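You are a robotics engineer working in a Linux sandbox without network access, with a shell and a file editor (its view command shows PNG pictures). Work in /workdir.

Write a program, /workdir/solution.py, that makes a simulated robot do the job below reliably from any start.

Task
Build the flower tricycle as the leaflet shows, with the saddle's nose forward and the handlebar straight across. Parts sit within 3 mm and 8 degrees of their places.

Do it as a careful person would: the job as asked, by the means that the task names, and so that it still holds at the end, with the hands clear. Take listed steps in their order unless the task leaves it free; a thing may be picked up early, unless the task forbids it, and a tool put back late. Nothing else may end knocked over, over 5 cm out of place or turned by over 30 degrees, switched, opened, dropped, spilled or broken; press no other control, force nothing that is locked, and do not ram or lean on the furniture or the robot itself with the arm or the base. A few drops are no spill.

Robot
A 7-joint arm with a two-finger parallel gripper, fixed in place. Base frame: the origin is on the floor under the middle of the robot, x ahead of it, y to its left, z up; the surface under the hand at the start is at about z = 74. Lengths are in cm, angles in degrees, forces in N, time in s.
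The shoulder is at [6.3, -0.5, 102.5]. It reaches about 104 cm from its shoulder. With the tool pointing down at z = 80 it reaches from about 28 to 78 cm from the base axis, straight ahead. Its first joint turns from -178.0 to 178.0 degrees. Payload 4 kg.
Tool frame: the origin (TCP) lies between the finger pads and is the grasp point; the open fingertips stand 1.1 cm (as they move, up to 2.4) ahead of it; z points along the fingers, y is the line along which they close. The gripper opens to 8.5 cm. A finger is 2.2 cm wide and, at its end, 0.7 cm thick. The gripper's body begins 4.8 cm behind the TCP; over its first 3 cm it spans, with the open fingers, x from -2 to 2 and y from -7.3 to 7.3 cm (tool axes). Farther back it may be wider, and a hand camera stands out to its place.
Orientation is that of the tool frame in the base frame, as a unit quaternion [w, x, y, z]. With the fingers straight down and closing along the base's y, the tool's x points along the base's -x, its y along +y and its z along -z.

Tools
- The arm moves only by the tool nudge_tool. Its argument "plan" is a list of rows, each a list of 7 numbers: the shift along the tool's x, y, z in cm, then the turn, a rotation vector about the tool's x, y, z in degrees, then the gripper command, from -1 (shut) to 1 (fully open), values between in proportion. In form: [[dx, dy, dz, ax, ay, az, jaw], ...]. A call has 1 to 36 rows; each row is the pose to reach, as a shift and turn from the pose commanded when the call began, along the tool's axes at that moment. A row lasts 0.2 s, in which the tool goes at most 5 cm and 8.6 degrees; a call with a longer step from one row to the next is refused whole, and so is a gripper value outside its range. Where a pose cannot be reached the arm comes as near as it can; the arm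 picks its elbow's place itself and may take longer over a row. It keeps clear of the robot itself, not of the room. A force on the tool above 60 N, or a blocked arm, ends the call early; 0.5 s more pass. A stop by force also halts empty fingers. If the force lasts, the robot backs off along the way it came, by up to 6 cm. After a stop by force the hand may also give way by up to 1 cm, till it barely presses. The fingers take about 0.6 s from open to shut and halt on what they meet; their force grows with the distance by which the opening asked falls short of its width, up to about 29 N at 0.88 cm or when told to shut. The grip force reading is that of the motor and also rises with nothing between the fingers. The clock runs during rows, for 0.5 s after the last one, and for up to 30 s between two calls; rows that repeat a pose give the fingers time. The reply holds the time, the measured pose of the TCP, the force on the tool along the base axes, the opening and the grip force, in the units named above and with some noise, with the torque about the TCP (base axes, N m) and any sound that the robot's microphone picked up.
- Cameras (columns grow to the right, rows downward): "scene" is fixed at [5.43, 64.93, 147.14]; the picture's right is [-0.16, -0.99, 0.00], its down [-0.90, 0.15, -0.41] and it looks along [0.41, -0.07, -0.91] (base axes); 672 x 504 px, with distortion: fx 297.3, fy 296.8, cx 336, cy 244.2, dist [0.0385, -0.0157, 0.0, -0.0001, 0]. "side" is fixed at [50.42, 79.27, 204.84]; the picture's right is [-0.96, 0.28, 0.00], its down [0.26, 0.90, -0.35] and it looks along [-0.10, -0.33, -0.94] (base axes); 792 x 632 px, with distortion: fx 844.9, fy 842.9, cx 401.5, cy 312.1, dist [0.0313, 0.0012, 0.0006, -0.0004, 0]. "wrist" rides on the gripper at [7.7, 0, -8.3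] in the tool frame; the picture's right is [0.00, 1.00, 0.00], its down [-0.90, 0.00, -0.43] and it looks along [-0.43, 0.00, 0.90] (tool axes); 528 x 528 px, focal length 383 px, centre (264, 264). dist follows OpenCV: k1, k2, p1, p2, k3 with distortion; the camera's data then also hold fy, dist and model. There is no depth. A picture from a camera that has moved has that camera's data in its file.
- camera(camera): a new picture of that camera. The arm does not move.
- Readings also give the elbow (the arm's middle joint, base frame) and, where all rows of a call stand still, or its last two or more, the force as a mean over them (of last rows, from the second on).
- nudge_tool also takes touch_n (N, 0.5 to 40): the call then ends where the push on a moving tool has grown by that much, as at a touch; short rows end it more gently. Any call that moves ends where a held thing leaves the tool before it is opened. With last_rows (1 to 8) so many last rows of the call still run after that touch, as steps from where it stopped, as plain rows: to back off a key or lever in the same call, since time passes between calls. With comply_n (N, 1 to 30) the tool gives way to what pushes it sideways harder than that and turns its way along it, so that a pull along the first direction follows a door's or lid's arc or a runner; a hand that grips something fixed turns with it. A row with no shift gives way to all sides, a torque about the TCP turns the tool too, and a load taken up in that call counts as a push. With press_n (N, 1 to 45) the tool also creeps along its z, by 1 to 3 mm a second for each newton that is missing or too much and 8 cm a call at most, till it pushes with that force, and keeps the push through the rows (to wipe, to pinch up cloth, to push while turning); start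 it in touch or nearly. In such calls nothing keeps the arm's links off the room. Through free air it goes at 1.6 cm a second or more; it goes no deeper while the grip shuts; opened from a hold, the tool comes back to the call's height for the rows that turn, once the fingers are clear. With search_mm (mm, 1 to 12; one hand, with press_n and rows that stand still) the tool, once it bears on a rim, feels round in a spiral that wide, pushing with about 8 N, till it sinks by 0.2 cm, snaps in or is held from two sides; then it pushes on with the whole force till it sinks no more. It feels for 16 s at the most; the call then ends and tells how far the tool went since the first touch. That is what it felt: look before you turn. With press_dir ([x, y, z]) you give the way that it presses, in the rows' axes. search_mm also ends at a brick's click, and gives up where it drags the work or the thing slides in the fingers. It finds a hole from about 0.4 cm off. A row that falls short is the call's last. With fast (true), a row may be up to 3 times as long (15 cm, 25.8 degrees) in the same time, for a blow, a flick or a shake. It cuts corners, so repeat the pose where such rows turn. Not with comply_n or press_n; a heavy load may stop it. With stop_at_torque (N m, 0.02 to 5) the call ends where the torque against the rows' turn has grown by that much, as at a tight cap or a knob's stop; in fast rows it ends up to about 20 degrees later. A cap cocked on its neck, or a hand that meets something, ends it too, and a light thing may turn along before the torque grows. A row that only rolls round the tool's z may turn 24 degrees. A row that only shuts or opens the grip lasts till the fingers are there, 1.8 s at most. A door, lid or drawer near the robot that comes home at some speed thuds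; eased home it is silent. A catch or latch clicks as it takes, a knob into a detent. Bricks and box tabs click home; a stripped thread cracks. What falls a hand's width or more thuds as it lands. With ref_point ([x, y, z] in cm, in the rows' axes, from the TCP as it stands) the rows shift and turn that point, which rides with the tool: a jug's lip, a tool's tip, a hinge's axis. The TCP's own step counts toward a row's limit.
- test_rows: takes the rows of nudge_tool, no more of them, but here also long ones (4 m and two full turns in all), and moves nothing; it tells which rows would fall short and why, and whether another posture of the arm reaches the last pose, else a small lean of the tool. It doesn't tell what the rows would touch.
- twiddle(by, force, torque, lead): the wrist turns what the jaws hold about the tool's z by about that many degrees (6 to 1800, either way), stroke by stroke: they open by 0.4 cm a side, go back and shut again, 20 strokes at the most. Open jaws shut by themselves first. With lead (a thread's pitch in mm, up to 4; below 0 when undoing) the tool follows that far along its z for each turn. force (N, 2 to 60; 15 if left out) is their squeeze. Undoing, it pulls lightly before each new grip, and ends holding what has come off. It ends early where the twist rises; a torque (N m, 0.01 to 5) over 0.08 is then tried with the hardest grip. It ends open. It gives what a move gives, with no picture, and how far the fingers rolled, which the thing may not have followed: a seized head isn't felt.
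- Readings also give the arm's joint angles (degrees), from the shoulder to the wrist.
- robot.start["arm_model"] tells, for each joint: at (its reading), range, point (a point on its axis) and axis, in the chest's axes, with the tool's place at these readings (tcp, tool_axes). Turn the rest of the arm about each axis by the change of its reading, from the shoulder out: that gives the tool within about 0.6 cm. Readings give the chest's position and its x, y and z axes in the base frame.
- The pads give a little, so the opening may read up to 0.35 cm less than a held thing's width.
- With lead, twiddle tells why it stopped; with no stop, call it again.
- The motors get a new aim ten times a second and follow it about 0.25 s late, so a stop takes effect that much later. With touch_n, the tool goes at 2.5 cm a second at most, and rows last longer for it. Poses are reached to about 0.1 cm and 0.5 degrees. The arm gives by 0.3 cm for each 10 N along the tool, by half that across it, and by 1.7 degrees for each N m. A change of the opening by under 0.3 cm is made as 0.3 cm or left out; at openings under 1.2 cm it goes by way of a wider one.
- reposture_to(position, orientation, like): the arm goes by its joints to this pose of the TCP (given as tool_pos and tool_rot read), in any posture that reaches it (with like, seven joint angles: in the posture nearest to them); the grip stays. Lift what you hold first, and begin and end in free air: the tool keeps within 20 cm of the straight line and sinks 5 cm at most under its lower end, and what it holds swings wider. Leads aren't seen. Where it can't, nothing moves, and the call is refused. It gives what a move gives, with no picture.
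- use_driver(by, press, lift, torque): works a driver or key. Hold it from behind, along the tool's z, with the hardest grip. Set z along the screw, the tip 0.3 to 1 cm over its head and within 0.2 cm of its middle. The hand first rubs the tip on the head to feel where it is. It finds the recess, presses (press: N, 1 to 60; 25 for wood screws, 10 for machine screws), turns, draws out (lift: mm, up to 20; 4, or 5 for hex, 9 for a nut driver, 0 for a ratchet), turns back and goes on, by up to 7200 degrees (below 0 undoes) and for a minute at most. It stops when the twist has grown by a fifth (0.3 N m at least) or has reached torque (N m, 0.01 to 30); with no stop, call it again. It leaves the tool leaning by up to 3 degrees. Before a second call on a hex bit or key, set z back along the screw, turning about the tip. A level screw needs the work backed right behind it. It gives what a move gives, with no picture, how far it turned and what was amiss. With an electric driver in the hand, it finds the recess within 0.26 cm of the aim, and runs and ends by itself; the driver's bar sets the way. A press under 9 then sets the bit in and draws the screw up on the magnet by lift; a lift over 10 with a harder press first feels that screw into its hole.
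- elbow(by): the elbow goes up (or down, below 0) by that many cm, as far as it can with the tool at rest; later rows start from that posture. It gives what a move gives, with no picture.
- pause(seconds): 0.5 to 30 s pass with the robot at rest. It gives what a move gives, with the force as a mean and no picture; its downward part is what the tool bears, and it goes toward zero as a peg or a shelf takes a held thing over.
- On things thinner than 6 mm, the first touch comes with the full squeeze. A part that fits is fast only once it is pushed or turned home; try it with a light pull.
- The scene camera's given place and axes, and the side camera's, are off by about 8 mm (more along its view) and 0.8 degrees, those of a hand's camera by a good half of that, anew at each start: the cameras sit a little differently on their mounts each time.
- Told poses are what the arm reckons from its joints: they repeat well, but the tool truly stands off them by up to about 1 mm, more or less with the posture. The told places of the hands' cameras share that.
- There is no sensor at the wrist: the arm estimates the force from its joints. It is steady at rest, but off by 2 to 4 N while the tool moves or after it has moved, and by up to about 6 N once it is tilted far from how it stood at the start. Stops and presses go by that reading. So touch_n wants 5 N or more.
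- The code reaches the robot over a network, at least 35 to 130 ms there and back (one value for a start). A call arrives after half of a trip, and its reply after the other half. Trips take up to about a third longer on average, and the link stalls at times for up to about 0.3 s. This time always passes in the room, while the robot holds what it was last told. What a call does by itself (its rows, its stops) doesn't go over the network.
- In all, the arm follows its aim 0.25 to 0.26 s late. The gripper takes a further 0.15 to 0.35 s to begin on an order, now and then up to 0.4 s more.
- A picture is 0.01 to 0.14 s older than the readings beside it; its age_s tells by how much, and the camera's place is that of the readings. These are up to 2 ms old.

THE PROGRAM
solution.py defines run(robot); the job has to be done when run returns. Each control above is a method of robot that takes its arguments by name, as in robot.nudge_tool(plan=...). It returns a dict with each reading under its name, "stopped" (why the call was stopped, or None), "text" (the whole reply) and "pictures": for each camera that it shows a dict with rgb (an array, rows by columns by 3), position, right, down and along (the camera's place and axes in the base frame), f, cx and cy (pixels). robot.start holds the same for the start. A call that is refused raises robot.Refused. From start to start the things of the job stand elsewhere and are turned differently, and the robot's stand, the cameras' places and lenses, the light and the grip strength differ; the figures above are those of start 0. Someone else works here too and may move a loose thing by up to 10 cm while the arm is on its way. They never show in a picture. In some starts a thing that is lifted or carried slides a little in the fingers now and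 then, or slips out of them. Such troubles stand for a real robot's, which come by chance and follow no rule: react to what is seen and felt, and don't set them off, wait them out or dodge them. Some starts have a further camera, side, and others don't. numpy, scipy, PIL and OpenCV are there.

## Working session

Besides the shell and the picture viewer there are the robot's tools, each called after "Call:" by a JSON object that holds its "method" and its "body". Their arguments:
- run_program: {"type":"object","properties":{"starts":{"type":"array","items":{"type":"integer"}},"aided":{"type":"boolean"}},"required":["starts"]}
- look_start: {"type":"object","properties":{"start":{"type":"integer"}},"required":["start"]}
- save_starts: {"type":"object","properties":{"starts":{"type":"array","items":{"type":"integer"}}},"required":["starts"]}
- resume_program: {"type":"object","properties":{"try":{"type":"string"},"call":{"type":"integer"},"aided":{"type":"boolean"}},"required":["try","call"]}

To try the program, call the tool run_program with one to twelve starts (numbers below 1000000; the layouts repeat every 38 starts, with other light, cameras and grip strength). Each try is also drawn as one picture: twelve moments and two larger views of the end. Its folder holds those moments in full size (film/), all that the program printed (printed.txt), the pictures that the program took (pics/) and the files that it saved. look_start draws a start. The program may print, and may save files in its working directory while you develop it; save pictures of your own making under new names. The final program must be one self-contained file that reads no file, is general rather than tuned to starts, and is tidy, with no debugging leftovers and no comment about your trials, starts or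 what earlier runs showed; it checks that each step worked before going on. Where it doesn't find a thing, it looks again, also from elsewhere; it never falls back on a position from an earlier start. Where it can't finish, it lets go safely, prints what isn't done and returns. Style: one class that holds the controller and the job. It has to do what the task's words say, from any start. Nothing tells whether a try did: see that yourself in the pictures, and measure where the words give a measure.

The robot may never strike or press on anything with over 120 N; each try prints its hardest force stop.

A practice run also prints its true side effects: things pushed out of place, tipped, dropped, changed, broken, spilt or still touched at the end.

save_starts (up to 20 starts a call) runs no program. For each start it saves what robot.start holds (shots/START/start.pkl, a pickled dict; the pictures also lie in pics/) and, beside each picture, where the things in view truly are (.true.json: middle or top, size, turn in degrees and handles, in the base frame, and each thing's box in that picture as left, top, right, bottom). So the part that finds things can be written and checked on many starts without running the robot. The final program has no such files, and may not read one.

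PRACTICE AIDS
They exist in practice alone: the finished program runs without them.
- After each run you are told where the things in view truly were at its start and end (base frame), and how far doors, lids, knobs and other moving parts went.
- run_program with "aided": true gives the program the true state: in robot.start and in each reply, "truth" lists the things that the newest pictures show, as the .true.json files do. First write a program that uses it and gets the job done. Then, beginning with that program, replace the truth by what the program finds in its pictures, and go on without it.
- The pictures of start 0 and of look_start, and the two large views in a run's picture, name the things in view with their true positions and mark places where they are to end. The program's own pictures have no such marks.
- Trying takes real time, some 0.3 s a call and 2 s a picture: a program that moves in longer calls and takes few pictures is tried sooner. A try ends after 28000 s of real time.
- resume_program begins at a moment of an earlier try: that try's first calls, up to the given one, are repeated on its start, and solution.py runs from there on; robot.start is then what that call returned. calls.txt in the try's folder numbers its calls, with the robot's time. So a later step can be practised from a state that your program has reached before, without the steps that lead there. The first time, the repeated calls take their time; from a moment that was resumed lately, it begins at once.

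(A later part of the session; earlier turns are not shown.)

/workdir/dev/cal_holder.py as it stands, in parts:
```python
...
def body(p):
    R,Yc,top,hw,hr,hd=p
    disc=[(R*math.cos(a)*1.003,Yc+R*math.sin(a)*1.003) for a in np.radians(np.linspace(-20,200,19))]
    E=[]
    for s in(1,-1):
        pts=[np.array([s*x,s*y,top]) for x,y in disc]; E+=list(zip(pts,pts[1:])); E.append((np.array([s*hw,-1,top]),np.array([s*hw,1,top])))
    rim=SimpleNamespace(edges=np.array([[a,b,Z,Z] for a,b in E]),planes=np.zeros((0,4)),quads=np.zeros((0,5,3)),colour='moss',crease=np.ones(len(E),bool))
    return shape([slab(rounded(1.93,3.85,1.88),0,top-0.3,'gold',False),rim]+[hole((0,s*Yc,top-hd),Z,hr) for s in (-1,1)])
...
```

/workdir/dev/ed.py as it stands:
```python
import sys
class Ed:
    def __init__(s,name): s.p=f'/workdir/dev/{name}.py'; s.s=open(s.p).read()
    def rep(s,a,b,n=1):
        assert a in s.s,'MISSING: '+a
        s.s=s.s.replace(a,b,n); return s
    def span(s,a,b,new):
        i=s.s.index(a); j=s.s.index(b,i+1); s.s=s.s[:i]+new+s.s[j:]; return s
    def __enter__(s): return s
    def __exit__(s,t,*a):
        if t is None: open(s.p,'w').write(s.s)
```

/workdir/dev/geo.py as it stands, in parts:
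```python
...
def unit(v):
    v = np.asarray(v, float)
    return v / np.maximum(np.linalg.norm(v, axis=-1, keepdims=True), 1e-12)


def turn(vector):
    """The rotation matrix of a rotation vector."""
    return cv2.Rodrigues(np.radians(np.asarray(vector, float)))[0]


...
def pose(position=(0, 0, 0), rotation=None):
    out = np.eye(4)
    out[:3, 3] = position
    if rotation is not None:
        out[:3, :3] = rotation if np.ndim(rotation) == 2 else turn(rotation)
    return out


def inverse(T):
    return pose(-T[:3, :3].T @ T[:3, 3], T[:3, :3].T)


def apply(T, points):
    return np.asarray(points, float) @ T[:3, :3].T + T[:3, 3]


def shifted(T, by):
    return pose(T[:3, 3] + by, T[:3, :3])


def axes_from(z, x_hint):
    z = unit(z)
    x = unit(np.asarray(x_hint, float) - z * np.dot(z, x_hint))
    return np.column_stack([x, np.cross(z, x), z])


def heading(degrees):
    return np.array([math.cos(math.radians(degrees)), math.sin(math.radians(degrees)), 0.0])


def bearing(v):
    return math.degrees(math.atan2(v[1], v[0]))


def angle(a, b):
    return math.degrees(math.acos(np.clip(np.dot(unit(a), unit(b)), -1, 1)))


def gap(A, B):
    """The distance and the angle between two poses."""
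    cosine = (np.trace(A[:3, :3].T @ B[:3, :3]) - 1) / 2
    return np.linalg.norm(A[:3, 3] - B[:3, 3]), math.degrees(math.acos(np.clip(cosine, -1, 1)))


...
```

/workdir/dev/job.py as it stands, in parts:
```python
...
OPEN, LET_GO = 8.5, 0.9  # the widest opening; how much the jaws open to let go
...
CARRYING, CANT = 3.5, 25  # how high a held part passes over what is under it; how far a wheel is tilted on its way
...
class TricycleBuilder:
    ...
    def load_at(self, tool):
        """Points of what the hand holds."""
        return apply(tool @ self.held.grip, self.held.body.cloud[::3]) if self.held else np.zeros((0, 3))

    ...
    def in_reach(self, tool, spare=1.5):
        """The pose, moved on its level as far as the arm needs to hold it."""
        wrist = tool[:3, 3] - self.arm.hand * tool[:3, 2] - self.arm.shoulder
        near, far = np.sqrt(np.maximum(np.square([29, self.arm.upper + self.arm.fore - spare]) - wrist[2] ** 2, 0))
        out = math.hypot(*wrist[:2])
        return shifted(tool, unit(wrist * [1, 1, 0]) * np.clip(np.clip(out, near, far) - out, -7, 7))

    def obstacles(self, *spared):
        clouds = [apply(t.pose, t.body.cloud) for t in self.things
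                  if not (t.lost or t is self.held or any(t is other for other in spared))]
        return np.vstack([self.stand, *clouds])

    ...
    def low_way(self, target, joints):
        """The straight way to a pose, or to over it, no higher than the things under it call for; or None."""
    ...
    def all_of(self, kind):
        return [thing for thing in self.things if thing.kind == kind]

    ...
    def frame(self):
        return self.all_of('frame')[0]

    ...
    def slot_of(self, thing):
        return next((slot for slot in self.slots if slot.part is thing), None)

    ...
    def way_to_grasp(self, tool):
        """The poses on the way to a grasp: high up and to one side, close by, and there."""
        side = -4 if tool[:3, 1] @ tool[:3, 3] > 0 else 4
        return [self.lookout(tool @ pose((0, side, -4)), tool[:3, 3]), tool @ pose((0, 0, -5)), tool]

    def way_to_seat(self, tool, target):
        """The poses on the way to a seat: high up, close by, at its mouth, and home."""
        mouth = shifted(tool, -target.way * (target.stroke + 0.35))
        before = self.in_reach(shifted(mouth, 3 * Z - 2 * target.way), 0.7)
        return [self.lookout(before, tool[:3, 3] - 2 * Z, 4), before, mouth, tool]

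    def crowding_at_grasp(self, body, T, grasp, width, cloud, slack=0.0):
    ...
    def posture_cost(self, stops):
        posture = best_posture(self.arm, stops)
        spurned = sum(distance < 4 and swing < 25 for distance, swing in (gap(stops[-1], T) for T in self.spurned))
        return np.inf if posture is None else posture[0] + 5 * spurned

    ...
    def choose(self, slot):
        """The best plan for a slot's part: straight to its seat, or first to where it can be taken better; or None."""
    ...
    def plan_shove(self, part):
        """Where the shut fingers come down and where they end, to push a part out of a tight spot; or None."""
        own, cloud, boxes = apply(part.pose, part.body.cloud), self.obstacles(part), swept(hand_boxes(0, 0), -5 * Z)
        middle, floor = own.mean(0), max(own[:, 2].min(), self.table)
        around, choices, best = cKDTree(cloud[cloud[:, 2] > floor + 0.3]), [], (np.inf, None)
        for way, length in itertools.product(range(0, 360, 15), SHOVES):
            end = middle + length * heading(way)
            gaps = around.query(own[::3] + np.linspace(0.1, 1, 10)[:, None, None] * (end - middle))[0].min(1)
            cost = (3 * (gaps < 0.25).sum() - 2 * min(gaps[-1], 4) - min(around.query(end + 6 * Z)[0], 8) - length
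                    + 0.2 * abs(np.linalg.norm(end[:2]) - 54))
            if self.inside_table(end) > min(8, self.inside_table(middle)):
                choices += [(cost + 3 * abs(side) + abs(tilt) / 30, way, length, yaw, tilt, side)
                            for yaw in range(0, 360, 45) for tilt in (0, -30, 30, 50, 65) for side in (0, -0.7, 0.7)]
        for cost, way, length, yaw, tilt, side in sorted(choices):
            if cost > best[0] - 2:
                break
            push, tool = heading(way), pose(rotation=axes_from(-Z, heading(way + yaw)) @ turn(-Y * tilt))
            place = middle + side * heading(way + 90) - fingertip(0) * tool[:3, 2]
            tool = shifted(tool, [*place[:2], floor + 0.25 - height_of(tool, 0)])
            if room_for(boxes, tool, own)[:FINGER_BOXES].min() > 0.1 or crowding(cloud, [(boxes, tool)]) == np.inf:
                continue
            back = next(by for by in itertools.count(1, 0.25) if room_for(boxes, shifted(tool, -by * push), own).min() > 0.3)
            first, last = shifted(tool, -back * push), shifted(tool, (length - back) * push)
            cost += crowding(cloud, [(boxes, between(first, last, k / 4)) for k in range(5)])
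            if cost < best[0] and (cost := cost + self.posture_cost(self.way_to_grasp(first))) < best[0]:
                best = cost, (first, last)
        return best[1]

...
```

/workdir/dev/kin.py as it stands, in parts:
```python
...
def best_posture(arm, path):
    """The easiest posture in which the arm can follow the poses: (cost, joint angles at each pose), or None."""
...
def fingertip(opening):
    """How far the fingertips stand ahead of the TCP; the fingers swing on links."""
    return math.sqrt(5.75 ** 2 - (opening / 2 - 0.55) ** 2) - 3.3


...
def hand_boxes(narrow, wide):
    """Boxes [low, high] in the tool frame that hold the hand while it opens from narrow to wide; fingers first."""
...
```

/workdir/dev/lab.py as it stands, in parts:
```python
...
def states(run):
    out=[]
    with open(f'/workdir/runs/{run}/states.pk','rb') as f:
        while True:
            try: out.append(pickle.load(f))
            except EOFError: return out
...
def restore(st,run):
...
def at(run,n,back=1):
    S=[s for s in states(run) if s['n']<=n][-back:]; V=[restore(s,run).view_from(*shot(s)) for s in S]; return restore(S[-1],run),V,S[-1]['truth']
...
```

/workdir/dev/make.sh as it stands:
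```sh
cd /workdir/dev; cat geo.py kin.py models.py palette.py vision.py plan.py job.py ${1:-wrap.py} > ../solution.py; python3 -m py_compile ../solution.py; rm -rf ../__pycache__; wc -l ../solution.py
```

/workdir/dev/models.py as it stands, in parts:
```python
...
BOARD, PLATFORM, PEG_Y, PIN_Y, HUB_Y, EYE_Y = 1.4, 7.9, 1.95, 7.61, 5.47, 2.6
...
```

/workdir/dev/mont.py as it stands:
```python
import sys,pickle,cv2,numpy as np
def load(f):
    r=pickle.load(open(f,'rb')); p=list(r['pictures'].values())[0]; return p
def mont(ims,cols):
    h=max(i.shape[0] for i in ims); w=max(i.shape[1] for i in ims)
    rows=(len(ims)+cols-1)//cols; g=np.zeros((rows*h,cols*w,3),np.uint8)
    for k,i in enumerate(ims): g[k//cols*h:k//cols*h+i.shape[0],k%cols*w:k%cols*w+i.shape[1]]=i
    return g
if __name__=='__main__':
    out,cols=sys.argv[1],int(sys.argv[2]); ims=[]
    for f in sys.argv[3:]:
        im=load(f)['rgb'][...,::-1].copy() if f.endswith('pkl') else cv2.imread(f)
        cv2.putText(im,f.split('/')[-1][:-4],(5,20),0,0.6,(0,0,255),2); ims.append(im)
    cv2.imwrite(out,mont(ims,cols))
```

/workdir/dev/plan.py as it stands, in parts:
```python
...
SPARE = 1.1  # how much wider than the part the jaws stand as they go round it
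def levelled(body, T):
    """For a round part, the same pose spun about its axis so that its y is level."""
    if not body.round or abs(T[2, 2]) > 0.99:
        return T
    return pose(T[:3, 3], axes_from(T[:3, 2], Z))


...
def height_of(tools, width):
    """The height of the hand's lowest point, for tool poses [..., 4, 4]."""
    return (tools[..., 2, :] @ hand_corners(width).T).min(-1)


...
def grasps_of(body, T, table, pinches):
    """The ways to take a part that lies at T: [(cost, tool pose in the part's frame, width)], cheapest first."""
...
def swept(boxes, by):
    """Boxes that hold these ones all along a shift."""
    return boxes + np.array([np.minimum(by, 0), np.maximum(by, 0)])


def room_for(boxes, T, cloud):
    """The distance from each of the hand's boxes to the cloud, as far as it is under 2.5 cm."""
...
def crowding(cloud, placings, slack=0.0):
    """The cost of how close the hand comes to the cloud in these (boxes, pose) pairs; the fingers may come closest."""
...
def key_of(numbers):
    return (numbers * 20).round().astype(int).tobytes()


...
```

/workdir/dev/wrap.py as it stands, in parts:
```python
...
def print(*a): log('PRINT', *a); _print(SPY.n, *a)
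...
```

```bash
cd /workdir; export OMP_NUM_THREADS=1 OPENBLAS_NUM_THREADS=1; cat dev/kin.py | sed -n 1,95p; cat > /tmp/a.py <<'E'
exec(open('/workdir/dev/lab.py').read())
run='026_start96'; S=states(run); kind='pin'
st=[s for s in S if s['held'] is not None and s['things'][s['held']]['kind']==kind][-1]
b=restore(st,run); p=b.held; b.held=None; F=b.frame.pose; cloud=b.obstacles(p); boxes=swept(hand_boxes(0,0),-5*Z)
print(bearing(F[:3,3]),bearing(F[:3,0]))
# where can the shut fingertip be put on the board, by tilt
for y in np.arange(6,-6.1,-1):
    row=''
    for x in np.arange(-13,13.1,1):
        r=' .'
        for tilt in (0,30,-30,50,65,75):
            for yaw in range(0,360,30):
                tool=pose(rotation=F[:3,:3]@axes_from(-Z,heading(yaw))@turn(-Y*tilt)); place=apply(F,np.array([x,y,0]))-fingertip(0)*tool[:3,2]
                tool=shifted(tool,[*place[:2],b.table+BOARD+0.25-height_of(tool,0)])
                if crowding(cloud,[(boxes,tool)])<np.inf:
                    if b.posture_cost(b.way_to_grasp(tool))<np.inf: r='%2d'%(tilt//10); break
                    r=' p'
            if r not in(' .',' p'): break
        row+=r
    print('%3d'%y,row)
E
python3 /tmp/a.py
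```

```text
# ---------------------------------------------------------------- the arm

MAST, MAST_HEAD = np.array([-7.0, 17.0]), np.array([-5.0, 17.0, 150.0])  # the pole on the robot's own stand


def mast_room(shoulder, elbows, wrist):
    """How much room the arm's links have beside the mast and its head, for each elbow."""
    shares = np.linspace(0, 1, 6)[:, None, None]
    links = np.concatenate([shoulder + shares * (elbows - shoulder), wrist + shares * (elbows - wrist)])
    return np.minimum(np.linalg.norm(links[..., :2] - MAST, axis=-1) - 10, np.linalg.norm(links - MAST_HEAD, axis=-1) - 15).min(0)


def euler_zyz(M):
    """Both sets of angles (a, b, c) with M = Rz(a) Ry(b) Rz(c)."""
    one = np.degrees(np.stack([np.arctan2(M[..., 1, 2], M[..., 0, 2]), np.arccos(np.clip(M[..., 2, 2], -1, 1)),
                               np.arctan2(M[..., 2, 1], -M[..., 2, 0])], -1))
    return one, (one * [1, -1, 1] + [360, 180, 360]) % 360 - 180


def arm_of(start):
    """Shoulder, link lengths and joint ranges, from the model that the robot gives."""
    model = start['arm_model']
    points = np.array(model['point']) @ np.array(start['chest axes']) + start['chest position']
    tcp = np.array(model['tcp']) @ np.array(start['chest axes']) + start['chest position']
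    shoulder = np.array([*points[0, :2], points[1, 2]])
    return SimpleNamespace(shoulder=shoulder, upper=np.linalg.norm(points[3] - points[1]),
                           fore=np.linalg.norm(points[5] - points[3]), hand=np.linalg.norm(tcp - points[5]),
                           limits=np.array(model['range']))


def postures(arm, T, swivels):
    """Joint angles [swivel, wrist branch, joint], elbows and wrist for a tool pose; None out of reach."""
    wrist = T[:3, 3] - arm.hand * T[:3, 2]
    reach = np.linalg.norm(wrist - arm.shoulder)
    if not 20 < reach < arm.upper + arm.fore - 0.3:
        return None
    line = (wrist - arm.shoulder) / reach
    along = (arm.upper ** 2 - arm.fore ** 2 + reach ** 2) / (2 * reach)
    up = unit(Z - line * line[2])
    swing = np.radians(swivels)[:, None]
    out = up * np.cos(swing) + np.cross(line, up) * np.sin(swing)
    elbows = arm.shoulder + along * line + math.sqrt(arm.upper ** 2 - along ** 2) * out
    upper, fore = (elbows - arm.shoulder) / arm.upper, (wrist - elbows) / arm.fore
    hinge = unit(np.cross(upper, fore))
    first, second = euler_zyz(np.stack([np.cross(hinge, upper), hinge, upper], -1))
    wound = np.abs(second[:, :1] + second[:, 2:]) > 180
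    shoulder = np.where((np.abs(first[:, 2:]) < 110) | wound, first, second) * [1, 1, -1]
    bend = np.degrees(np.arccos((upper * fore).sum(1, keepdims=True)))
    rest = np.stack([np.cross(hinge, fore), hinge, fore], 1) @ T[:3, :3] * [-1, -1, 1]
    joints = np.stack([np.hstack([shoulder, bend, w * [-1, 1, -1]]) for w in euler_zyz(rest)], 1)
    return joints, elbows, wrist


def best_posture(arm, path):
    """The easiest posture in which the arm can follow the poses: (cost, joint angles at each pose), or None."""
    swivels = np.arange(-60.0, 61, 10)
    found = [postures(arm, T, swivels) for T in path]
    if any(f is None for f in found):
        return None
    q = np.array([f[0] for f in found])
    room = np.minimum(q - arm.limits[:, 0], arm.limits[:, 1] - q).min(0)
    cost = (np.abs(swivels)[:, None] / 30) ** 2 + (np.maximum(0, 1 - room / [25, 20, 25, 20, 35, 15, 25]) ** 2).sum(-1) * 5
    cost += np.maximum(0, 1 - np.abs(q[..., 5]).min(0) / 25) ** 2 * 4 + (np.abs(q[..., 4]).max(0) / 120) ** 2
    cost += (np.abs(q[..., 2]).max(0) / 150) ** 2
    cost += np.maximum(0, 1 - q[..., 3].min(0) / 35) ** 2 * 6 + (q[..., 5].min(0) < 0) * 9
    if len(path) > 1:
        leap = np.abs(np.diff(q, axis=0))[..., 3:].max((0, 3))
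        cost += np.where(leap > 70, np.inf, (leap / 50) ** 2)
    beside = np.min([mast_room(arm.shoulder, f[1], f[2]) for f in found], 0)
    cost += np.where(beside < 0, np.inf, np.maximum(0, 1 - beside / 4) ** 2 * 3)[:, None]
    cost[room.min(-1) < 4] = np.inf
    cost[np.array([f[1][:, 2] for f in found]).min(0) < arm.shoulder[2] + 3] = np.inf
    k = np.unravel_index(cost.argmin(), cost.shape)
    return (cost[k], q[:, k[0], k[1]]) if np.isfinite(cost[k]) else None


def tool_at(arm, joints):
    """The tool's pose and the elbow's place for these joint angles."""
    q = np.asarray(joints, float)
    upper = turn(Z * q[0]) @ turn(Y * q[1]) @ turn(-Z * q[2])
    fore = upper @ turn(Y * q[3])
    hand = fore @ turn(-Z * q[4]) @ turn(Y * q[5]) @ turn(-Z * q[6])
    elbow = arm.shoulder + arm.upper * upper[:, 2]
    return pose(elbow + arm.fore * fore[:, 2] + arm.hand * hand[:, 2], hand * [-1, -1, 1]), elbow


def tool_of(reading):
    w, x, y, z = reading['tool_rot']
    return pose(reading['tool_pos'], Rotation.from_quat([x, y, z, w]).as_matrix())


def fingertip(opening):
    """How far the fingertips stand ahead of the TCP; the fingers swing on links."""
50.64004265417392 -40.259582451705114
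  6  p . . . . . . . . 3 3 3 3 3 3 3 3 7 3 0 0 0 0 0 0 0 0
  5  . . . . . . . . . . 3 3 3 3 3 3 3 3 3 3 3 3 3 3 0 0 0
  4  3 . . . . . . . . . . p p p 3 p 3 3 3 3 3 3 3 3 3 0 0
  3  3 . . . . . . . . . . . . p . 3 3 3 3 3 3 3 3 3 3 0 0
  2  3 . . . . . . . . . . . . . . 3 . . . p p p p 3 3 3 0
  1  3 3 . . . . . . . . . . . . . . . . p p p p p p 6 3 3
  0  3 3 . . . . . . . . . . . . . . . . p p p p p 5 5 3 3
 -1 -3 3 . . . . . . . . . . p . . . p p p 5 p p p 5 6 3 3
 -2 -3 . . . . . . . . . . p p p p 3 3 p p p p p p 3 3 3 0
 -3  3 . . . . . . . . . . p p 7 p 3 3 3 3 3 3 3 3 3 3 0 0
 -4  3 . . . . . . . . . p 7 7 7 3 3 3 3 3 3 3 3 3 3 3 0 0
 -5  . . . . . . . . . . 3 3 3 3 3 3 3 3 3 3 3 0 0 0 0 0 0
 -6  7 . . . . . . . . 3 3 3 3 3 3 3 3 3 3 0 0 0 0 0 0 0 0
```

```bash
cd /workdir; export OMP_NUM_THREADS=1 OPENBLAS_NUM_THREADS=1; sed -i 's/@ turn(-Y \* tilt))/@ turn(Y * tilt))/' dev/job.py; sed -i 's/turn(-Y\*tilt)/turn(Y*tilt)/' /tmp/a.py; python3 /tmp/a.py
```

```text
50.64004265417392 -40.259582451705114
  6  . . . . . . . . .-3-3-3-3-3-3-3-3 p 3 0 0 0 0 0 0 0 0
  5  . . . . . . . . . .-3-3-3-3-3-3-3-3-3-3-3-3 3 3 0 0 0
  4  3 . . . . . . . . . . . . .-3 p-3-3-3-3-3-3 3 3 3 0 0
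  3  3 5 . . . . . . . . . . . . .-3-3-3-3-3-3-3-3 3 3 0 0
  2  3 5 . . . . . . . . . . . . .-3 . . . . . p p 3 3 3 0
  1  3 3 5 . . . . . . . . . . . . . . . . . . . . . . 3 3
  0  3 3 . . . . . . . . . . . . . . . . . . . . . . . 3 3
 -1  3 3 . . . . . . . . . . . . . . p p . . . . 5 . . 3 3
 -2  3 . . . . . . . . . . p p p p 3 3 p p 6 6 6 5 3 3 3 0
 -3  3 . . . . . . . . . . p p p p 3 3 3 3 3 3 3 3 3 3 0 0
 -4  3 . . . . . . . . . p p p p 3 3 3 3 3 3 3 3 3 3 3 0 0
 -5  . . . . . . . . . 6 3 3 3 3 3 3 3 3 3 3 3 0 0 0 0 0 0
 -6  . . . . . . . . . 3 3 3 3 3 3 3 3 3 3 0 0 0 0 0 0 0 0
```

```bash
cd /workdir; export OMP_NUM_THREADS=1 OPENBLAS_NUM_THREADS=1; cat > /tmp/a.py <<'E'
exec(open('/workdir/dev/lab.py').read())
run='026_start73'
b,V,tr=at(run,167,1)
p=[p for p in b.all_of('pin') if not b.slot_of(p)][0]; p.lost=False
F=b.frame.pose
print('in frame',(inverse(F)@p.pose).round(2))
t=time.time(); r=b.plan_shove(p); print(time.time()-t)
if r: print((inverse(F)@r[0])[:3,3], (inverse(F)@r[1])[:3,3], (inverse(F)@r[0])[:3,2])
E
(python3 /tmp/a.py > /tmp/o2; N=10 timeout 450 python3 dev/t32.py 026_start75 pin,rose >> /tmp/o2 2>&1) &  N=12 timeout 500 python3 dev/t32.py 026_start96 pin > /tmp/o1 2>&1; wait; cat /tmp/o1 /tmp/o2
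```

```text
pin at [8. 5.]: GRASP w4.0:8 2s
pin at [ 8. -6.]: GRASP w4.0:10 3s
pin at [-12.   3.]: shove([ 0.4 -2.5] t30 6s) shove([ 1.6 -1.9] t30 8s) shove([ 1.6 -1.9] t50 6s) NONE 247s
pin at [9. 0.]: shove([0.8 2.4] t50 3s) GRASP w4.0:18 43s
pin at [-2. -6.]: GRASP w1.6:4 2s
pin at [4. 2.]: NONE 49s
pin at [-3.  6.]: GRASP w1.6:4 2s
pin at [-3. -4.]: shove([-2.5  0.2] t65 12s) NONE 122s
in frame [[-0.   -0.91  0.41  9.13]
 [-0.01 -0.41 -0.91  1.88]
 [ 1.   -0.   -0.01  2.19]
 [ 0.    0.    0.    1.  ]]
3.3190343379974365
[8.169 5.848 3.811] [7.632 3.407 3.792] [ 0.488 -0.76  -0.428]
pin at [8. 5.]: GRASP w4.0:8 2s
pin at [ 8. -6.]: GRASP w4.0:9 3s
pin at [-12.   3.]: shove([-3.5  3.6] t65 6s) GRASP w1.6:1 57s
pin at [9. 0.]: shove([-1.4 -4.8] t50 1s) GRASP w1.6:9 37s
pin at [-2. -6.]: GRASP w1.6:4 1s
pin at [4. 2.]: shove([-2.4 -0.6] t30 5s) NONE 89s
pin at [-3.  6.]: GRASP w1.6:4 1s
pin at [-3. -4.]: shove([-1.7  1.8] t65 5s) NONE 116s
```

```bash
cd /workdir; export OMP_NUM_THREADS=1 OPENBLAS_NUM_THREADS=1; cat > dev/t33.py <<'E'
# parts lying on the frame's board: which grasps exist, and what rules them out
exec(open('/workdir/dev/lab.py').read())
run=sys.argv[1]; S=states(run); rnd=np.random.default_rng(int(os.environ.get('SEED',0)))
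for kind in sys.argv[2].split(','):
  st=[s for s in S if s['held'] is not None and s['things'][s['held']]['kind']==kind][-1]; res=[]
  for rep in range(int(os.environ.get('N',6))):
    b=restore(st,run); p=b.held; b.held=None; b.spurned=[]; b.tried=p; b.parking.part=None; body=p.body; F=b.frame.pose
    rests=[r for r in body.rests if abs(r.pose[2,3]+(body.corners@r.up).min())<0.1 and r.up[2]<0.99]
    cloud=b.obstacles(p); tree=cKDTree(cloud)
    while True:
        rest=rests[rnd.integers(len(rests))] if kind in('saddle','holder','rose') else rests[0]
        T=pose(Z*BOARD,Z*rnd.uniform(0,360))@rest.pose; at_=np.array([rnd.uniform(-13,13),rnd.uniform(-4.5,4.5),0]); T=F@shifted(T,at_-apply(T,body.middle)*[1,1,0])
        own=apply(T,body.cloud); own=own[own[:,2]>b.table+BOARD+0.35]
        if tree.query(own)[0].min()>0.25: break
    T=levelled(body,T); cnt=np.zeros(5,int); known={}; cloud=cloud[np.linalg.norm(cloud-T[:3,3],axis=1)<36]; fine=cloud[np.linalg.norm(cloud-T[:3,3],axis=1)<6]
    for cost,grasp,width in grasps_of(body,T,b.table+BOARD,True):
        wide,tool=min(width+SPARE,OPEN),T@grasp; cnt[0]+=1
        if crowding(fine,[(swept(hand_boxes(width,wide),-5*Z),tool)])==np.inf or crowding(cloud,[(swept(hand_boxes(width,wide),-5*Z),tool)])==np.inf: continue
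        if room_for(swept(hand_boxes(wide, wide), -5 * Z), grasp, body.cloud).min() < 0.2 or room_for(hand_boxes(width + 0.3, wide), grasp, body.cloud).min() < 0.03: continue
        cnt[1]+=1; k=key_of(grasp[:3,:3])
        if k not in known: known[k]=b.posture_cost(b.way_to_grasp(tool))
        if known[k]==np.inf: continue
        cnt[2]+=1; near=tool@pose((0,0,-5))
        cnt[3]+=crowding(cloud,[(hand_boxes(width,width),shifted(near,Z*l)) for l in (3,8,15)])<np.inf
        cnt[4]+=b.crowding_at_grasp(body,T,grasp,width,cloud)<np.inf
        if cnt[4]>3: break
    res.append(cnt>0); print(kind,at_[:2].round(0),cnt,flush=True)
  print(kind,np.mean(res,0))
E
(N=20 timeout 550 python3 dev/t33.py 026_start75 pin,rose > /tmp/o2 2>&1) &  N=20 timeout 550 python3 dev/t33.py 026_start74 pin,saddle > /tmp/o1 2>&1; wait; paste /tmp/o1 /tmp/o2
```

```text
pin [8. 4.] [389  15  10  10   4]	pin [8. 4.] [395  14   5   5   4]
pin [ 8. -4.] [1131   40   12   12    4]	pin [ 8. -4.] [714  28   8   8   4]
pin [-12.   2.] [6020    0    0    0    0]	pin [-12.   2.] [5464    0    0    0    0]
pin [9. 0.] [5458    4    4    4    0]	pin [9. 0.] [5793   19   19   19    0]
pin [-2. -4.] [4247   28    4    4    4]	pin [-2. -4.] [202  17   4   4   4]
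pin [4. 1.] [5919    2    2    2    0]	pin [4. 1.] [5705    0    0    0    0]
pin [-3.  4.] [4970   26   22   22    4]	pin [-3.  4.] [5071   27    0    0    0]
pin [-3. -3.] [5458    0    0    0    0]	pin [-3. -3.] [6190    0    0    0    0]
pin [ 1. -2.] [5496    0    0    0    0]	pin [ 1. -2.] [6139    0    0    0    0]
pin [10.  4.] [31  4  4  4  4]	pin [10.  4.] [35  4  4  4  4]
pin [ 2. -2.] [5436    0    0    0    0]	pin [ 2. -2.] [5968   14    3    3    3]
pin [-7.  1.] [5589    0    0    0    0]	pin [-7.  1.] [5896    0    0    0    0]
pin [9. 3.] [5078   20    6    6    4]	pin [9. 3.] [6070   28    3    3    2]
pin [10. -4.] [4 4 4 4 4]	pin [10. -4.] [4 4 4 4 4]
pin [-5.  2.] [5952    0    0    0    0]	pin [-5.  2.] [5684    0    0    0    0]
pin [3. 4.] [4919    6    4    4    4]	pin [3. 4.] [5909    9    0    0    0]
pin [3. 4.] [622   4   4   4   4]	pin [3. 4.] [1218   14   12   12    4]
pin [-1.  2.] [5721    0    0    0    0]	pin [-1.  2.] [5271    0    0    0    0]
pin [1. 3.] [5867    1    0    0    0]	pin [1. 3.] [5710    0    0    0    0]
pin [-10.   2.] [6189    0    0    0    0]	pin [-10.   2.] [5483    0    0    0    0]
pin [1.   0.6  0.55 0.55 0.45]	pin [1.   0.55 0.45 0.45 0.4 ]
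saddle [8. 4.] [5553   64   14   14    0]	rose [-13.   3.] [4276  337  337  337    4]
saddle [-1.  4.] [5509    1    0    0    0]	rose [12. -3.] [9957  192  192  192    4]
saddle [-13.   2.] [10892    17     8     8     2]	rose [-1.  4.] [14232     2     0     0     0]
saddle [11. -4.] [3290   58    6    6    0]	rose [-13.   2.] [10785     3     3     3     0]
saddle [ 2. -2.] [7421    0    0    0    0]	rose [11. -4.] [2383   70   68   68    4]
saddle [2. 0.] [19171     0     0     0     0]	rose [ 2. -2.] [15348     0     0     0     0]
saddle [-6. -1.] [5509    0    0    0    0]	rose [2. 0.] [4880    0    0    0    0]
saddle [3. 4.] [466   4   4   4   4]	rose [-6. -1.] [14357     0     0     0     0]
saddle [2. 3.] [162   4   4   4   4]	rose [3. 4.] [48  4  4  4  4]
saddle [-2.  4.] [7120    0    0    0    0]	rose [2. 3.] [10740     2     0     0     0]
saddle [-2.  3.] [5609    0    0    0    0]	rose [-2.  4.] [11762     0     0     0     0]
saddle [-4. -4.] [3228    0    0    0    0]	rose [-2.  3.] [14304     0     0     0     0]
saddle [5. 4.] [16499    48    14    14     0]	rose [-4. -4.] [4944    0    0    0    0]
saddle [ 9. -4.] [582  41  18  18   4]	rose [5. 4.] [1676   44   31   31    4]
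saddle [-0.  4.] [954  12   4   4   4]	rose [-0.  4.] [1200    4    4    4    4]
saddle [-5. -2.] [7710    0    0    0    0]	rose [-5. -2.] [10783     0     0     0     0]
saddle [4. 4.] [12  4  4  4  4]	rose [4. 4.] [1019    9    8    8    4]
saddle [6. 3.] [184   4   4   4   4]	rose [6. 3.] [12097    69    28    28     4]
saddle [4. 2.] [5391    2    0    0    0]	rose [-3.  4.] [4752    0    0    0    0]
saddle [-3.  4.] [17862     0     0     0     0]	rose [7. 4.] [1160   22   18   18    4]
saddle [1.   0.6  0.5  0.5  0.35]	rose [1.   0.6  0.5  0.5  0.45]
```

```bash
cd /workdir; export OMP_NUM_THREADS=1 OPENBLAS_NUM_THREADS=1; cat > /tmp/a.py <<'E'
exec(open('/workdir/dev/lab.py').read())
for run,n in (('026_start92',190),('026_start51',26),('026_start96',26)):
    b,V,tr=at(run,n,1); p=min(b.all_of('wheel'),key=lambda w:gap(w.pose,b.tool)[0]); slot=next(s for s in b.steps if not s.part)
    b.held=p; p.grip=inverse(b.tool)@p.pose; p.width=1.46; p.misses=0; b.width=1.4; b.tool=b.aim=shifted(b.tool,3*Z)
    plan=b.choose(slot); stops=b.way_to_seat(plan.goal@plan.grasp,plan.target); post=best_posture(b.arm,stops); path=b.low_way(stops[1],post[1][1])
    print(run,[ '%.0f/%.0f/%.0f'%(90-angle((T@p.grip)[:3,2],Z),b.load_at(T)[:,2].min()-b.table,np.hypot(*(T[:2,3]-b.arm.hand*T[:2,2]))) for T in path], [best_posture(b.arm,[T]) is not None for T in path].count(False), b.arm.hand)
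E
python3 /tmp/a.py; sh dev/make.sh
```

```text
026_start92 ['-0/6/55', '-7/6/52', '-14/6/50', '-21/6/46', '-25/6/44', '-25/6/43', '-25/6/41', '-25/6/40', '-25/5/39', '-25/5/38', '-25/5/37', '-25/4/36', '-25/4/36', '-25/4/35', '-25/4/35', '-25/4/34', '-25/4/34', '-25/4/34', '-25/4/34', '-25/4/34', '-25/5/35', '-25/7/35', '-25/9/36', '-25/11/37', '-21/12/38', '-14/14/40', '-7/15/42', '0/15/44'] 0 30.950093699377263
026_start51 ['-0/6/50', '-6/6/47', '-12/6/44', '-18/6/41', '-21/6/40', '-20/5/41', '-20/4/42', '-19/4/43', '-19/4/43', '-19/4/44', '-19/4/45', '-20/4/45', '-20/4/46', '-17/4/48', '-11/4/52', '-6/4/55', '0/5/58'] 0 30.95000323101811
026_start96 ['-0/6/65', '-0/6/65', '-0/6/65', '-0/6/65', '-0/6/65', '-0/6/65', '-0/6/65', '-0/6/65', '-0/6/65', '-0/6/65', '-0/6/65', '-0/5/65', '-0/5/65', '-0/5/65', '-0/5/65', '-0/5/65', '-0/5/65', '-0/5/65', '-0/5/65', '-0/5/65', '-0/5/65', '-0/5/65', '-0/5/65', '-0/5/65', '-0/4/65', '-0/4/65', '-0/4/65', '-0/4/65', '-0/4/65', '-0/5/65', '-0/7/66', '-0/9/66', '-0/9/66', '-0/9/66', '-0/9/66', '-0/9/66', '-0/9/66', '-0/9/66', '-0/10/66', '-0/10/66', '-0/10/66', '-0/9/66', '-0/8/66', '-0/6/66', '-0/6/66', '-0/5/66', '-0/5/67'] 0 30.95001292406837
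2328 ../solution.py
```

```bash
cd /workdir/dev; python3 - <<'E'
from ed import Ed
with Ed('job') as e:
    e.span("        cants = [math.copysign", "    def low_way(self",
'''        tilted = list(path)
        for k in range(1, len(path) - 1):
            cant = math.copysign(min(CANT, 7 * k, 7 * (len(path) - 1 - k)), outward)
            tilted[k] = self.in_reach(pose(path[k][:3, 3], turn(unit(np.cross(axes[k], Z)) * cant) @ path[k][:3, :3]), 2.5)
        return tilted

''')
    e.rep("CARRYING, CANT = 3.5, 25","CARRYING, CANT = 3.5, 21")
E
cd ..; export OMP_NUM_THREADS=1 OPENBLAS_NUM_THREADS=1; python3 /tmp/a.py; sh dev/make.sh
```

```text
026_start92 ['-0/6/55', '-7/6/52', '-14/6/50', '-21/6/46', '-21/6/45', '-21/6/44', '-21/6/43', '-21/6/42', '-21/5/41', '-21/5/40', '-21/5/39', '-21/4/38', '-21/4/37', '-21/4/37', '-21/4/37', '-21/4/36', '-21/4/36', '-21/4/36', '-21/4/36', '-21/5/36', '-21/5/36', '-21/7/37', '-21/9/37', '-21/10/38', '-21/12/38', '-14/14/40', '-7/15/42', '0/15/44'] 0 30.950093699377263
026_start51 ['-0/6/50', '-6/6/47', '-12/6/44', '-18/6/41', '-17/6/42', '-16/5/43', '-16/4/44', '-15/4/45', '-15/4/45', '-15/4/46', '-15/4/47', '-16/4/47', '-16/4/48', '-17/4/48', '-11/4/52', '-6/4/55', '0/5/58'] 0 30.95000323101811
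026_start96 ['-0/6/65', '-7/6/62', '-14/6/59', '-21/6/56', '-21/5/55', '-21/5/55', '-21/5/54', '-21/5/54', '-21/5/54', '-21/5/54', '-21/5/54', '-21/5/54', '-21/5/54', '-21/5/54', '-21/5/54', '-21/5/55', '-21/5/55', '-21/5/56', '-21/5/57', '-21/5/57', '-21/5/58', '-21/5/59', '-21/5/60', '-21/5/61', '-21/5/62', '-21/5/62', '-21/5/63', '-21/5/64', '-21/5/65', '-21/5/66', '-21/4/67', '-21/4/68', '-21/5/69', '-21/7/70', '-21/7/71', '-21/9/72', '-21/9/73', '-21/9/73', '-21/10/73', '-21/10/73', '-21/11/73', '-21/11/73', '-21/11/73', '-21/11/73', '-14/11/72', '-7/10/70', '-0/8/67'] 2 30.95001292406837
2331 ../solution.py
```

```bash
cd /workdir/dev; python3 - <<'E'
from ed import Ed
with Ed('job') as e:
    e.rep("            cant = math.copysign(min(CANT, 7 * k, 7 * (len(path) - 1 - k)), outward)\n",
          "            cant = (math.copysign(CANT, outward) + angle(axes[k], Z) - 90) * min(3, k, len(path) - 1 - k) / 3\n")
E
cd ..; export OMP_NUM_THREADS=1 OPENBLAS_NUM_THREADS=1; python3 /tmp/a.py | cut -c1-250; sh dev/make.sh
```

```text
026_start92 ['-0/6/55', '-7/6/52', '-14/6/50', '-21/6/47', '-21/6/45', '-21/6/44', '-21/6/43', '-21/6/42', '-21/5/41', '-21/5/40', '-21/5/39', '-21/4/38', '-21/4/38', '-21/4/37', '-21/4/37', '-21/4/36', '-21/4/36', '-21/4/36', '-21/4/36', '-21/5/36',
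026_start51 ['-0/6/50', '-6/6/47', '-13/6/43', '-21/6/40', '-21/5/40', '-21/5/41', '-21/4/41', '-21/4/42', '-21/4/42', '-21/4/43', '-21/4/44', '-21/4/45', '-21/4/46', '-21/4/47', '-13/4/51', '-6/4/55', '0/5/58'] 0 30.95000323101811
026_start96 ['-0/6/65', '-7/6/62', '-14/6/59', '-21/6/56', '-21/5/56', '-21/5/55', '-21/5/55', '-21/5/54', '-21/5/54', '-21/5/54', '-21/5/54', '-21/5/54', '-21/5/54', '-21/5/54', '-21/5/55', '-21/5/55', '-21/5/55', '-21/5/56', '-21/5/57', '-21/5/57',
2331 ../solution.py
```

Call:
{"method": "run_program", "body": {"starts": [92,73,101,105,76,77], "aided": true}}

```text
start 92: the program ran to its end; ended at 835 s after 431 calls; force stops 0; side effects: none; picture: runs/027_start92/film.png
truly, at the start (base frame, cm): tricycle frame middle [37.5, 35.1, 80.5], turned -157.0 degrees; coiled paper wheel middle [13.7, 53.3, 79.1], turned -75.0 degrees; coiled paper wheel middle [20.0, 55.0, 79.1], turned -75.0 degrees; coiled paper wheel middle [26.2, 56.9, 79.1], turned -75.0 degrees; red linchpin middle [64.2, 28.6, 76.7], turned 70.0 degrees; orange paper rose middle [58.8, 30.7, 76.2], turned 91.0 degrees; red linchpin middle [83.4, 12.5, 74.8], turned 169.0 degrees; orange paper rose middle [59.3, 5.3, 76.2], turned -10.0 degrees; black saddle middle [77.0, 6.7, 75.2], turned 43.0 degrees; gold handlebar middle [75.2, 15.4, 77.5], turned -45.0 degrees; blue-headed axle middle [45.4, 14.0, 76.1], turned -20.0 degrees; woven flower holder middle [77.8, 30.4, 75.7], turned -92.0 degrees; axle rest middle [45.2, 13.5, 75.1], turned -20.0 degrees; pin block middle [67.5, 17.3, 75.2], turned -45.0 degrees
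truly, at the end (base frame, cm): tricycle frame middle [37.7, 34.9, 80.5], turned -157.0 degrees; coiled paper wheel middle [29.8, 31.4, 79.9], turned 23.0 degrees; coiled paper wheel middle [43.6, 43.6, 80.1], turned -157.0 degrees; coiled paper wheel middle [47.9, 33.4, 80.1], turned -157.0 degrees; red linchpin middle [48.9, 31.5, 80.9], turned 68.0 degrees; orange paper rose middle [46.6, 36.6, 85.5], turned -21.0 degrees; red linchpin middle [42.8, 45.5, 81.1], turned -101.0 degrees; orange paper rose middle [45.1, 40.2, 85.5], turned 155.0 degrees; black saddle middle [39.5, 35.7, 84.7], turned -157.0 degrees; gold handlebar middle [35.2, 33.8, 88.1], turned 23.0 degrees; blue-headed axle middle [29.3, 32.4, 79.9], turned -157.0 degrees; woven flower holder middle [45.8, 38.4, 83.6], turned 23.0 degrees; leaflet middle [57.5, 60.8, 87.3], turned -47.0 degrees; wheel stand middle [20.0, 55.1, 75.0], turned -75.0 degrees; axle rest middle [45.2, 13.5, 75.1], turned -20.0 degrees
431 The tricycle is built.

start 73: the program ran to its end; ended at 785 s after 435 calls; force stops 0; side effects: none; picture: runs/027_start73/film.png
truly, at the start (base frame, cm): tricycle frame middle [29.7, 41.8, 80.5], turned 42.0 degrees; coiled paper wheel middle [12.2, 61.3, 79.1], turned -65.0 degrees; coiled paper wheel middle [18.1, 64.1, 79.1], turned -65.0 degrees; coiled paper wheel middle [23.9, 67.1, 79.1], turned -65.0 degrees; red linchpin middle [54.6, 45.3, 74.8], turned -118.0 degrees; orange paper rose middle [75.8, 12.9, 76.2], turned -172.0 degrees; red linchpin middle [55.8, 8.0, 74.8], turned 98.0 degrees; orange paper rose middle [43.2, 36.7, 76.2], turned -138.0 degrees; black saddle middle [61.7, 39.5, 75.2], turned 154.0 degrees; gold handlebar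 middle [67.7, 24.1, 77.5], turned -43.0 degrees; blue-headed axle middle [42.6, 15.6, 76.1], turned -42.0 degrees; woven flower holder middle [50.2, 4.3, 75.7], turned -135.0 degrees; axle rest middle [42.3, 15.2, 75.1], turned -42.0 degrees; pin block middle [60.0, 25.8, 75.2], turned -43.0 degrees
truly, at the end (base frame, cm): tricycle frame middle [29.5, 41.7, 80.5], turned 43.0 degrees; coiled paper wheel middle [19.3, 39.7, 80.1], turned 43.0 degrees; coiled paper wheel middle [26.8, 31.7, 80.1], turned -137.0 degrees; coiled paper wheel middle [35.8, 47.7, 79.9], turned -137.0 degrees; red linchpin middle [28.2, 30.0, 80.9], turned -81.0 degrees; orange paper rose middle [24.3, 34.2, 85.5], turned 179.0 degrees; red linchpin middle [17.8, 41.1, 80.9], turned -152.0 degrees; orange paper rose middle [21.7, 37.0, 85.5], turned 139.0 degrees; black saddle middle [28.1, 40.3, 84.7], turned 43.0 degrees; gold handlebar middle [31.5, 43.6, 88.1], turned 43.0 degrees; blue-headed axle middle [36.5, 46.9, 79.9], turned 43.0 degrees; woven flower holder middle [23.1, 35.6, 83.6], turned -137.0 degrees; wheel stand middle [18.1, 64.2, 75.0], turned -65.0 degrees; leaflet middle [52.0, 66.3, 87.3], turned -44.0 degrees; axle rest middle [42.3, 15.2, 75.1], turned -42.0 degrees
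145 right linchpin: the pin is no longer between the fingers
280 flower holder: the holder did not go in
435 The tricycle is built.

start 101: the program ran to its end; ended at 785 s after 419 calls; force stops 0; side effects: none; picture: runs/027_start101/film.png
truly, at the start (base frame, cm): tricycle frame middle [41.6, 42.3, 80.5], turned -140.0 degrees; coiled paper wheel middle [21.2, 57.9, 79.1], turned -71.0 degrees; coiled paper wheel middle [27.4, 60.1, 79.1], turned -71.0 degrees; coiled paper wheel middle [33.4, 62.5, 79.1], turned -71.0 degrees; red linchpin middle [55.9, 1.0, 74.8], turned 153.0 degrees; orange paper rose middle [91.0, 30.3, 76.2], turned -163.0 degrees; red linchpin middle [65.9, 9.5, 74.8], turned -33.0 degrees; orange paper rose middle [47.8, 24.8, 76.2], turned -53.0 degrees; black saddle middle [63.7, -0.9, 75.2], turned 130.0 degrees; gold handlebar middle [78.7, 18.9, 77.5], turned -45.0 degrees; blue-headed axle middle [56.2, 11.3, 76.1], turned -23.0 degrees; woven flower holder middle [58.3, 36.1, 75.7], turned 175.0 degrees; wheel stand middle [27.3, 60.2, 75.0], turned -71.0 degrees
truly, at the end (base frame, cm): tricycle frame middle [41.6, 42.4, 80.5], turned -140.0 degrees; coiled paper wheel middle [35.0, 36.6, 79.9], turned -140.0 degrees; coiled paper wheel middle [51.8, 43.9, 80.1], turned -140.0 degrees; coiled paper wheel middle [44.7, 52.2, 80.1], turned -139.0 degrees; red linchpin middle [53.3, 42.4, 80.9], turned 26.0 degrees; orange paper rose middle [47.1, 49.6, 85.5], turned 161.0 degrees; red linchpin middle [43.4, 53.9, 80.9], turned 71.0 degrees; orange paper rose middle [49.5, 46.6, 85.5], turned -140.0 degrees; black saddle middle [43.0, 43.6, 84.7], turned -139.0 degrees; gold handlebar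 middle [39.5, 40.6, 88.1], turned -140.0 degrees; blue-headed axle middle [34.3, 37.5, 79.9], turned -140.0 degrees; woven flower holder middle [48.3, 48.1, 83.6], turned -140.0 degrees; wheel stand middle [27.3, 60.2, 75.0], turned -71.0 degrees; leaflet middle [68.7, 62.2, 87.3], turned -41.0 degrees
244 flower holder: the holder lies otherwise than planned for
307 right rose: the rose lies otherwise than planned for
419 The tricycle is built.

start 105: the program ran to its end; ended at 929 s after 457 calls; force stops 0; side effects: none; picture: runs/027_start105/film.png
truly, at the start (base frame, cm): tricycle frame middle [49.5, 32.1, 80.5], turned 148.0 degrees; coiled paper wheel middle [20.4, 48.1, 79.1], turned -51.0 degrees; coiled paper wheel middle [25.4, 52.2, 79.1], turned -51.0 degrees; coiled paper wheel middle [30.2, 56.6, 79.1], turned -51.0 degrees; red linchpin middle [78.2, 30.3, 74.8], turned -128.0 degrees; orange paper rose middle [71.3, -0.4, 76.2], turned 140.0 degrees; red linchpin middle [41.6, 14.2, 74.8], turned 44.0 degrees; orange paper rose middle [63.1, 23.6, 76.2], turned -13.0 degrees; black saddle middle [57.4, 0.8, 75.2], turned 123.0 degrees; gold handlebar middle [85.6, 14.0, 77.5], turned -41.0 degrees; blue-headed axle middle [55.1, 9.3, 76.1], turned -34.0 degrees; woven flower holder middle [66.7, 7.1, 75.7], turned 38.0 degrees; axle rest middle [54.8, 8.8, 75.1], turned -34.0 degrees
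truly, at the end (base frame, cm): tricycle frame middle [49.8, 32.3, 80.5], turned 149.0 degrees; coiled paper wheel middle [54.5, 23.0, 80.1], turned -31.0 degrees; coiled paper wheel middle [42.3, 36.7, 79.9], turned 149.0 degrees; coiled paper wheel middle [60.1, 32.4, 80.1], turned 149.0 degrees; red linchpin middle [61.2, 34.3, 80.9], turned 86.0 degrees; orange paper rose middle [56.4, 26.1, 85.5], turned 26.0 degrees; red linchpin middle [53.5, 21.2, 80.9], turned 17.0 degrees; orange paper rose middle [58.4, 29.4, 85.5], turned -134.0 degrees; black saddle middle [51.4, 31.3, 84.7], turned 149.0 degrees; gold handlebar middle [47.4, 33.7, 88.1], turned -31.0 degrees; blue-headed axle middle [42.8, 37.6, 79.9], turned 149.0 degrees; woven flower holder middle [57.3, 27.8, 83.6], turned -31.0 degrees; leaflet middle [57.5, 57.9, 87.3], turned -46.0 degrees; axle rest middle [54.7, 8.8, 75.1], turned -34.0 degrees; pin block middle [77.9, 15.4, 75.2], turned -41.0 degrees; wheel stand middle [25.3, 52.3, 75.0], turned -51.0 degrees
457 The tricycle is built.

start 76: the program ran to its end; ended at 842 s after 413 calls; force stops 0; side effects: none; picture: runs/027_start76/film.png
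truly, at the start (base frame, cm): tricycle frame middle [27.9, 41.2, 80.5], turned 65.0 degrees; coiled paper wheel middle [5.3, 50.6, 79.1], turned -52.0 degrees; coiled paper wheel middle [10.4, 54.6, 79.1], turned -52.0 degrees; coiled paper wheel middle [15.3, 58.9, 79.1], turned -52.0 degrees; red linchpin middle [41.6, 37.9, 74.8], turned -36.0 degrees; orange paper rose middle [57.2, 43.4, 76.2], turned 45.0 degrees; red linchpin middle [70.8, 20.3, 74.8], turned 166.0 degrees; orange paper rose middle [59.4, 8.6, 76.2], turned -167.0 degrees; black saddle middle [47.8, 14.7, 76.3], turned -77.0 degrees; gold handlebar middle [64.6, 26.0, 77.5], turned -45.0 degrees; blue-headed axle middle [37.4, 20.5, 76.1], turned -67.0 degrees; woven flower holder middle [52.8, 12.7, 75.7], turned 137.0 degrees; wheel stand middle [10.3, 54.8, 75.0], turned -52.0 degrees
truly, at the end (base frame, cm): tricycle frame middle [27.9, 41.2, 80.5], turned 65.0 degrees; coiled paper wheel middle [31.4, 49.1, 79.9], turned -114.0 degrees; coiled paper wheel middle [29.2, 31.0, 80.1], turned -115.0 degrees; coiled paper wheel middle [19.3, 35.5, 80.1], turned -114.0 degrees; red linchpin middle [31.2, 30.1, 80.9], turned 47.0 degrees; orange paper rose middle [22.4, 34.0, 85.5], turned 3.0 degrees; red linchpin middle [17.3, 36.4, 80.9], turned -158.0 degrees; orange paper rose middle [26.0, 32.5, 85.5], turned 147.0 degrees; black saddle middle [27.2, 39.5, 84.7], turned 64.0 degrees; gold handlebar middle [29.1, 43.8, 88.1], turned -115.0 degrees; blue-headed axle middle [32.4, 48.7, 79.9], turned 66.0 degrees; woven flower holder middle [24.2, 33.2, 83.6], turned 66.0 degrees; wheel stand middle [10.3, 54.8, 75.0], turned -52.0 degrees; axle rest middle [36.9, 20.3, 75.1],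 turned -67.0 degrees; leaflet middle [42.1, 71.8, 87.3], turned -38.0 degrees; pin block middle [56.9, 27.9, 75.2], turned -45.0 degrees
413 The tricycle is built.

start 77: the program ran to its end; ended at 1057 s after 483 calls; force stops 0; side effects: none; picture: runs/027_start77/film.png
truly, at the start (base frame, cm): tricycle frame middle [33.7, 52.0, 80.5], turned -52.0 degrees; coiled paper wheel middle [7.4, 58.8, 79.1], turned -52.0 degrees; coiled paper wheel middle [12.5, 62.8, 79.1], turned -52.0 degrees; coiled paper wheel middle [17.4, 67.1, 79.1], turned -52.0 degrees; red linchpin middle [71.4, 20.5, 74.8], turned -151.0 degrees; orange paper rose middle [78.0, 37.7, 76.2], turned -73.0 degrees; red linchpin middle [52.9, 56.6, 74.8], turned -179.0 degrees; orange paper rose middle [28.5, 32.1, 76.2], turned -63.0 degrees; black saddle middle [22.9, 42.6, 75.2], turned 32.0 degrees; gold handlebar middle [66.1, 34.4, 77.5], turned -34.0 degrees; blue-headed axle middle [41.6, 31.0, 76.1], turned -55.0 degrees; woven flower holder middle [67.3, 14.4, 75.7], turned 120.0 degrees; axle rest middle [41.1, 30.7, 75.1], turned -55.0 degrees; pin block middle [58.2, 34.9, 75.2], turned -34.0 degrees
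truly, at the end (base frame, cm): tricycle frame middle [31.9, 48.1, 80.5], turned -52.0 degrees; coiled paper wheel middle [37.3, 41.2, 79.9], turned -52.0 degrees; coiled paper wheel middle [30.8, 58.4, 80.1], turned -52.0 degrees; coiled paper wheel middle [22.2, 51.6, 80.1], turned 128.0 degrees; red linchpin middle [32.4, 59.8, 80.9], turned -158.0 degrees; orange paper rose middle [24.9, 53.8, 85.5], turned -100.0 degrees; red linchpin middle [20.4, 50.4, 80.9], turned -154.0 degrees; orange paper rose middle [28.0, 56.2, 85.5], turned -54.0 degrees; black saddle middle [30.7, 49.5, 84.7], turned -52.0 degrees; gold handlebar middle [33.6, 45.8, 88.1], turned -52.0 degrees; blue-headed axle middle [36.4, 40.6, 79.9], turned -52.0 degrees; woven flower holder middle [26.4, 55.0, 83.6], turned 128.0 degrees; wheel stand middle [12.4, 62.9, 75.0], turned -52.0 degrees; axle rest middle [41.1, 30.7, 75.1], turned -55.0 degrees; leaflet middle [57.2, 75.2, 87.3], turned -51.0 degrees
64 right rear wheel: the wheel left the fingers
85 right rear wheel: the wheel left the fingers
402 saddle: the saddle lies otherwise than planned for
483 The tricycle is built.
```

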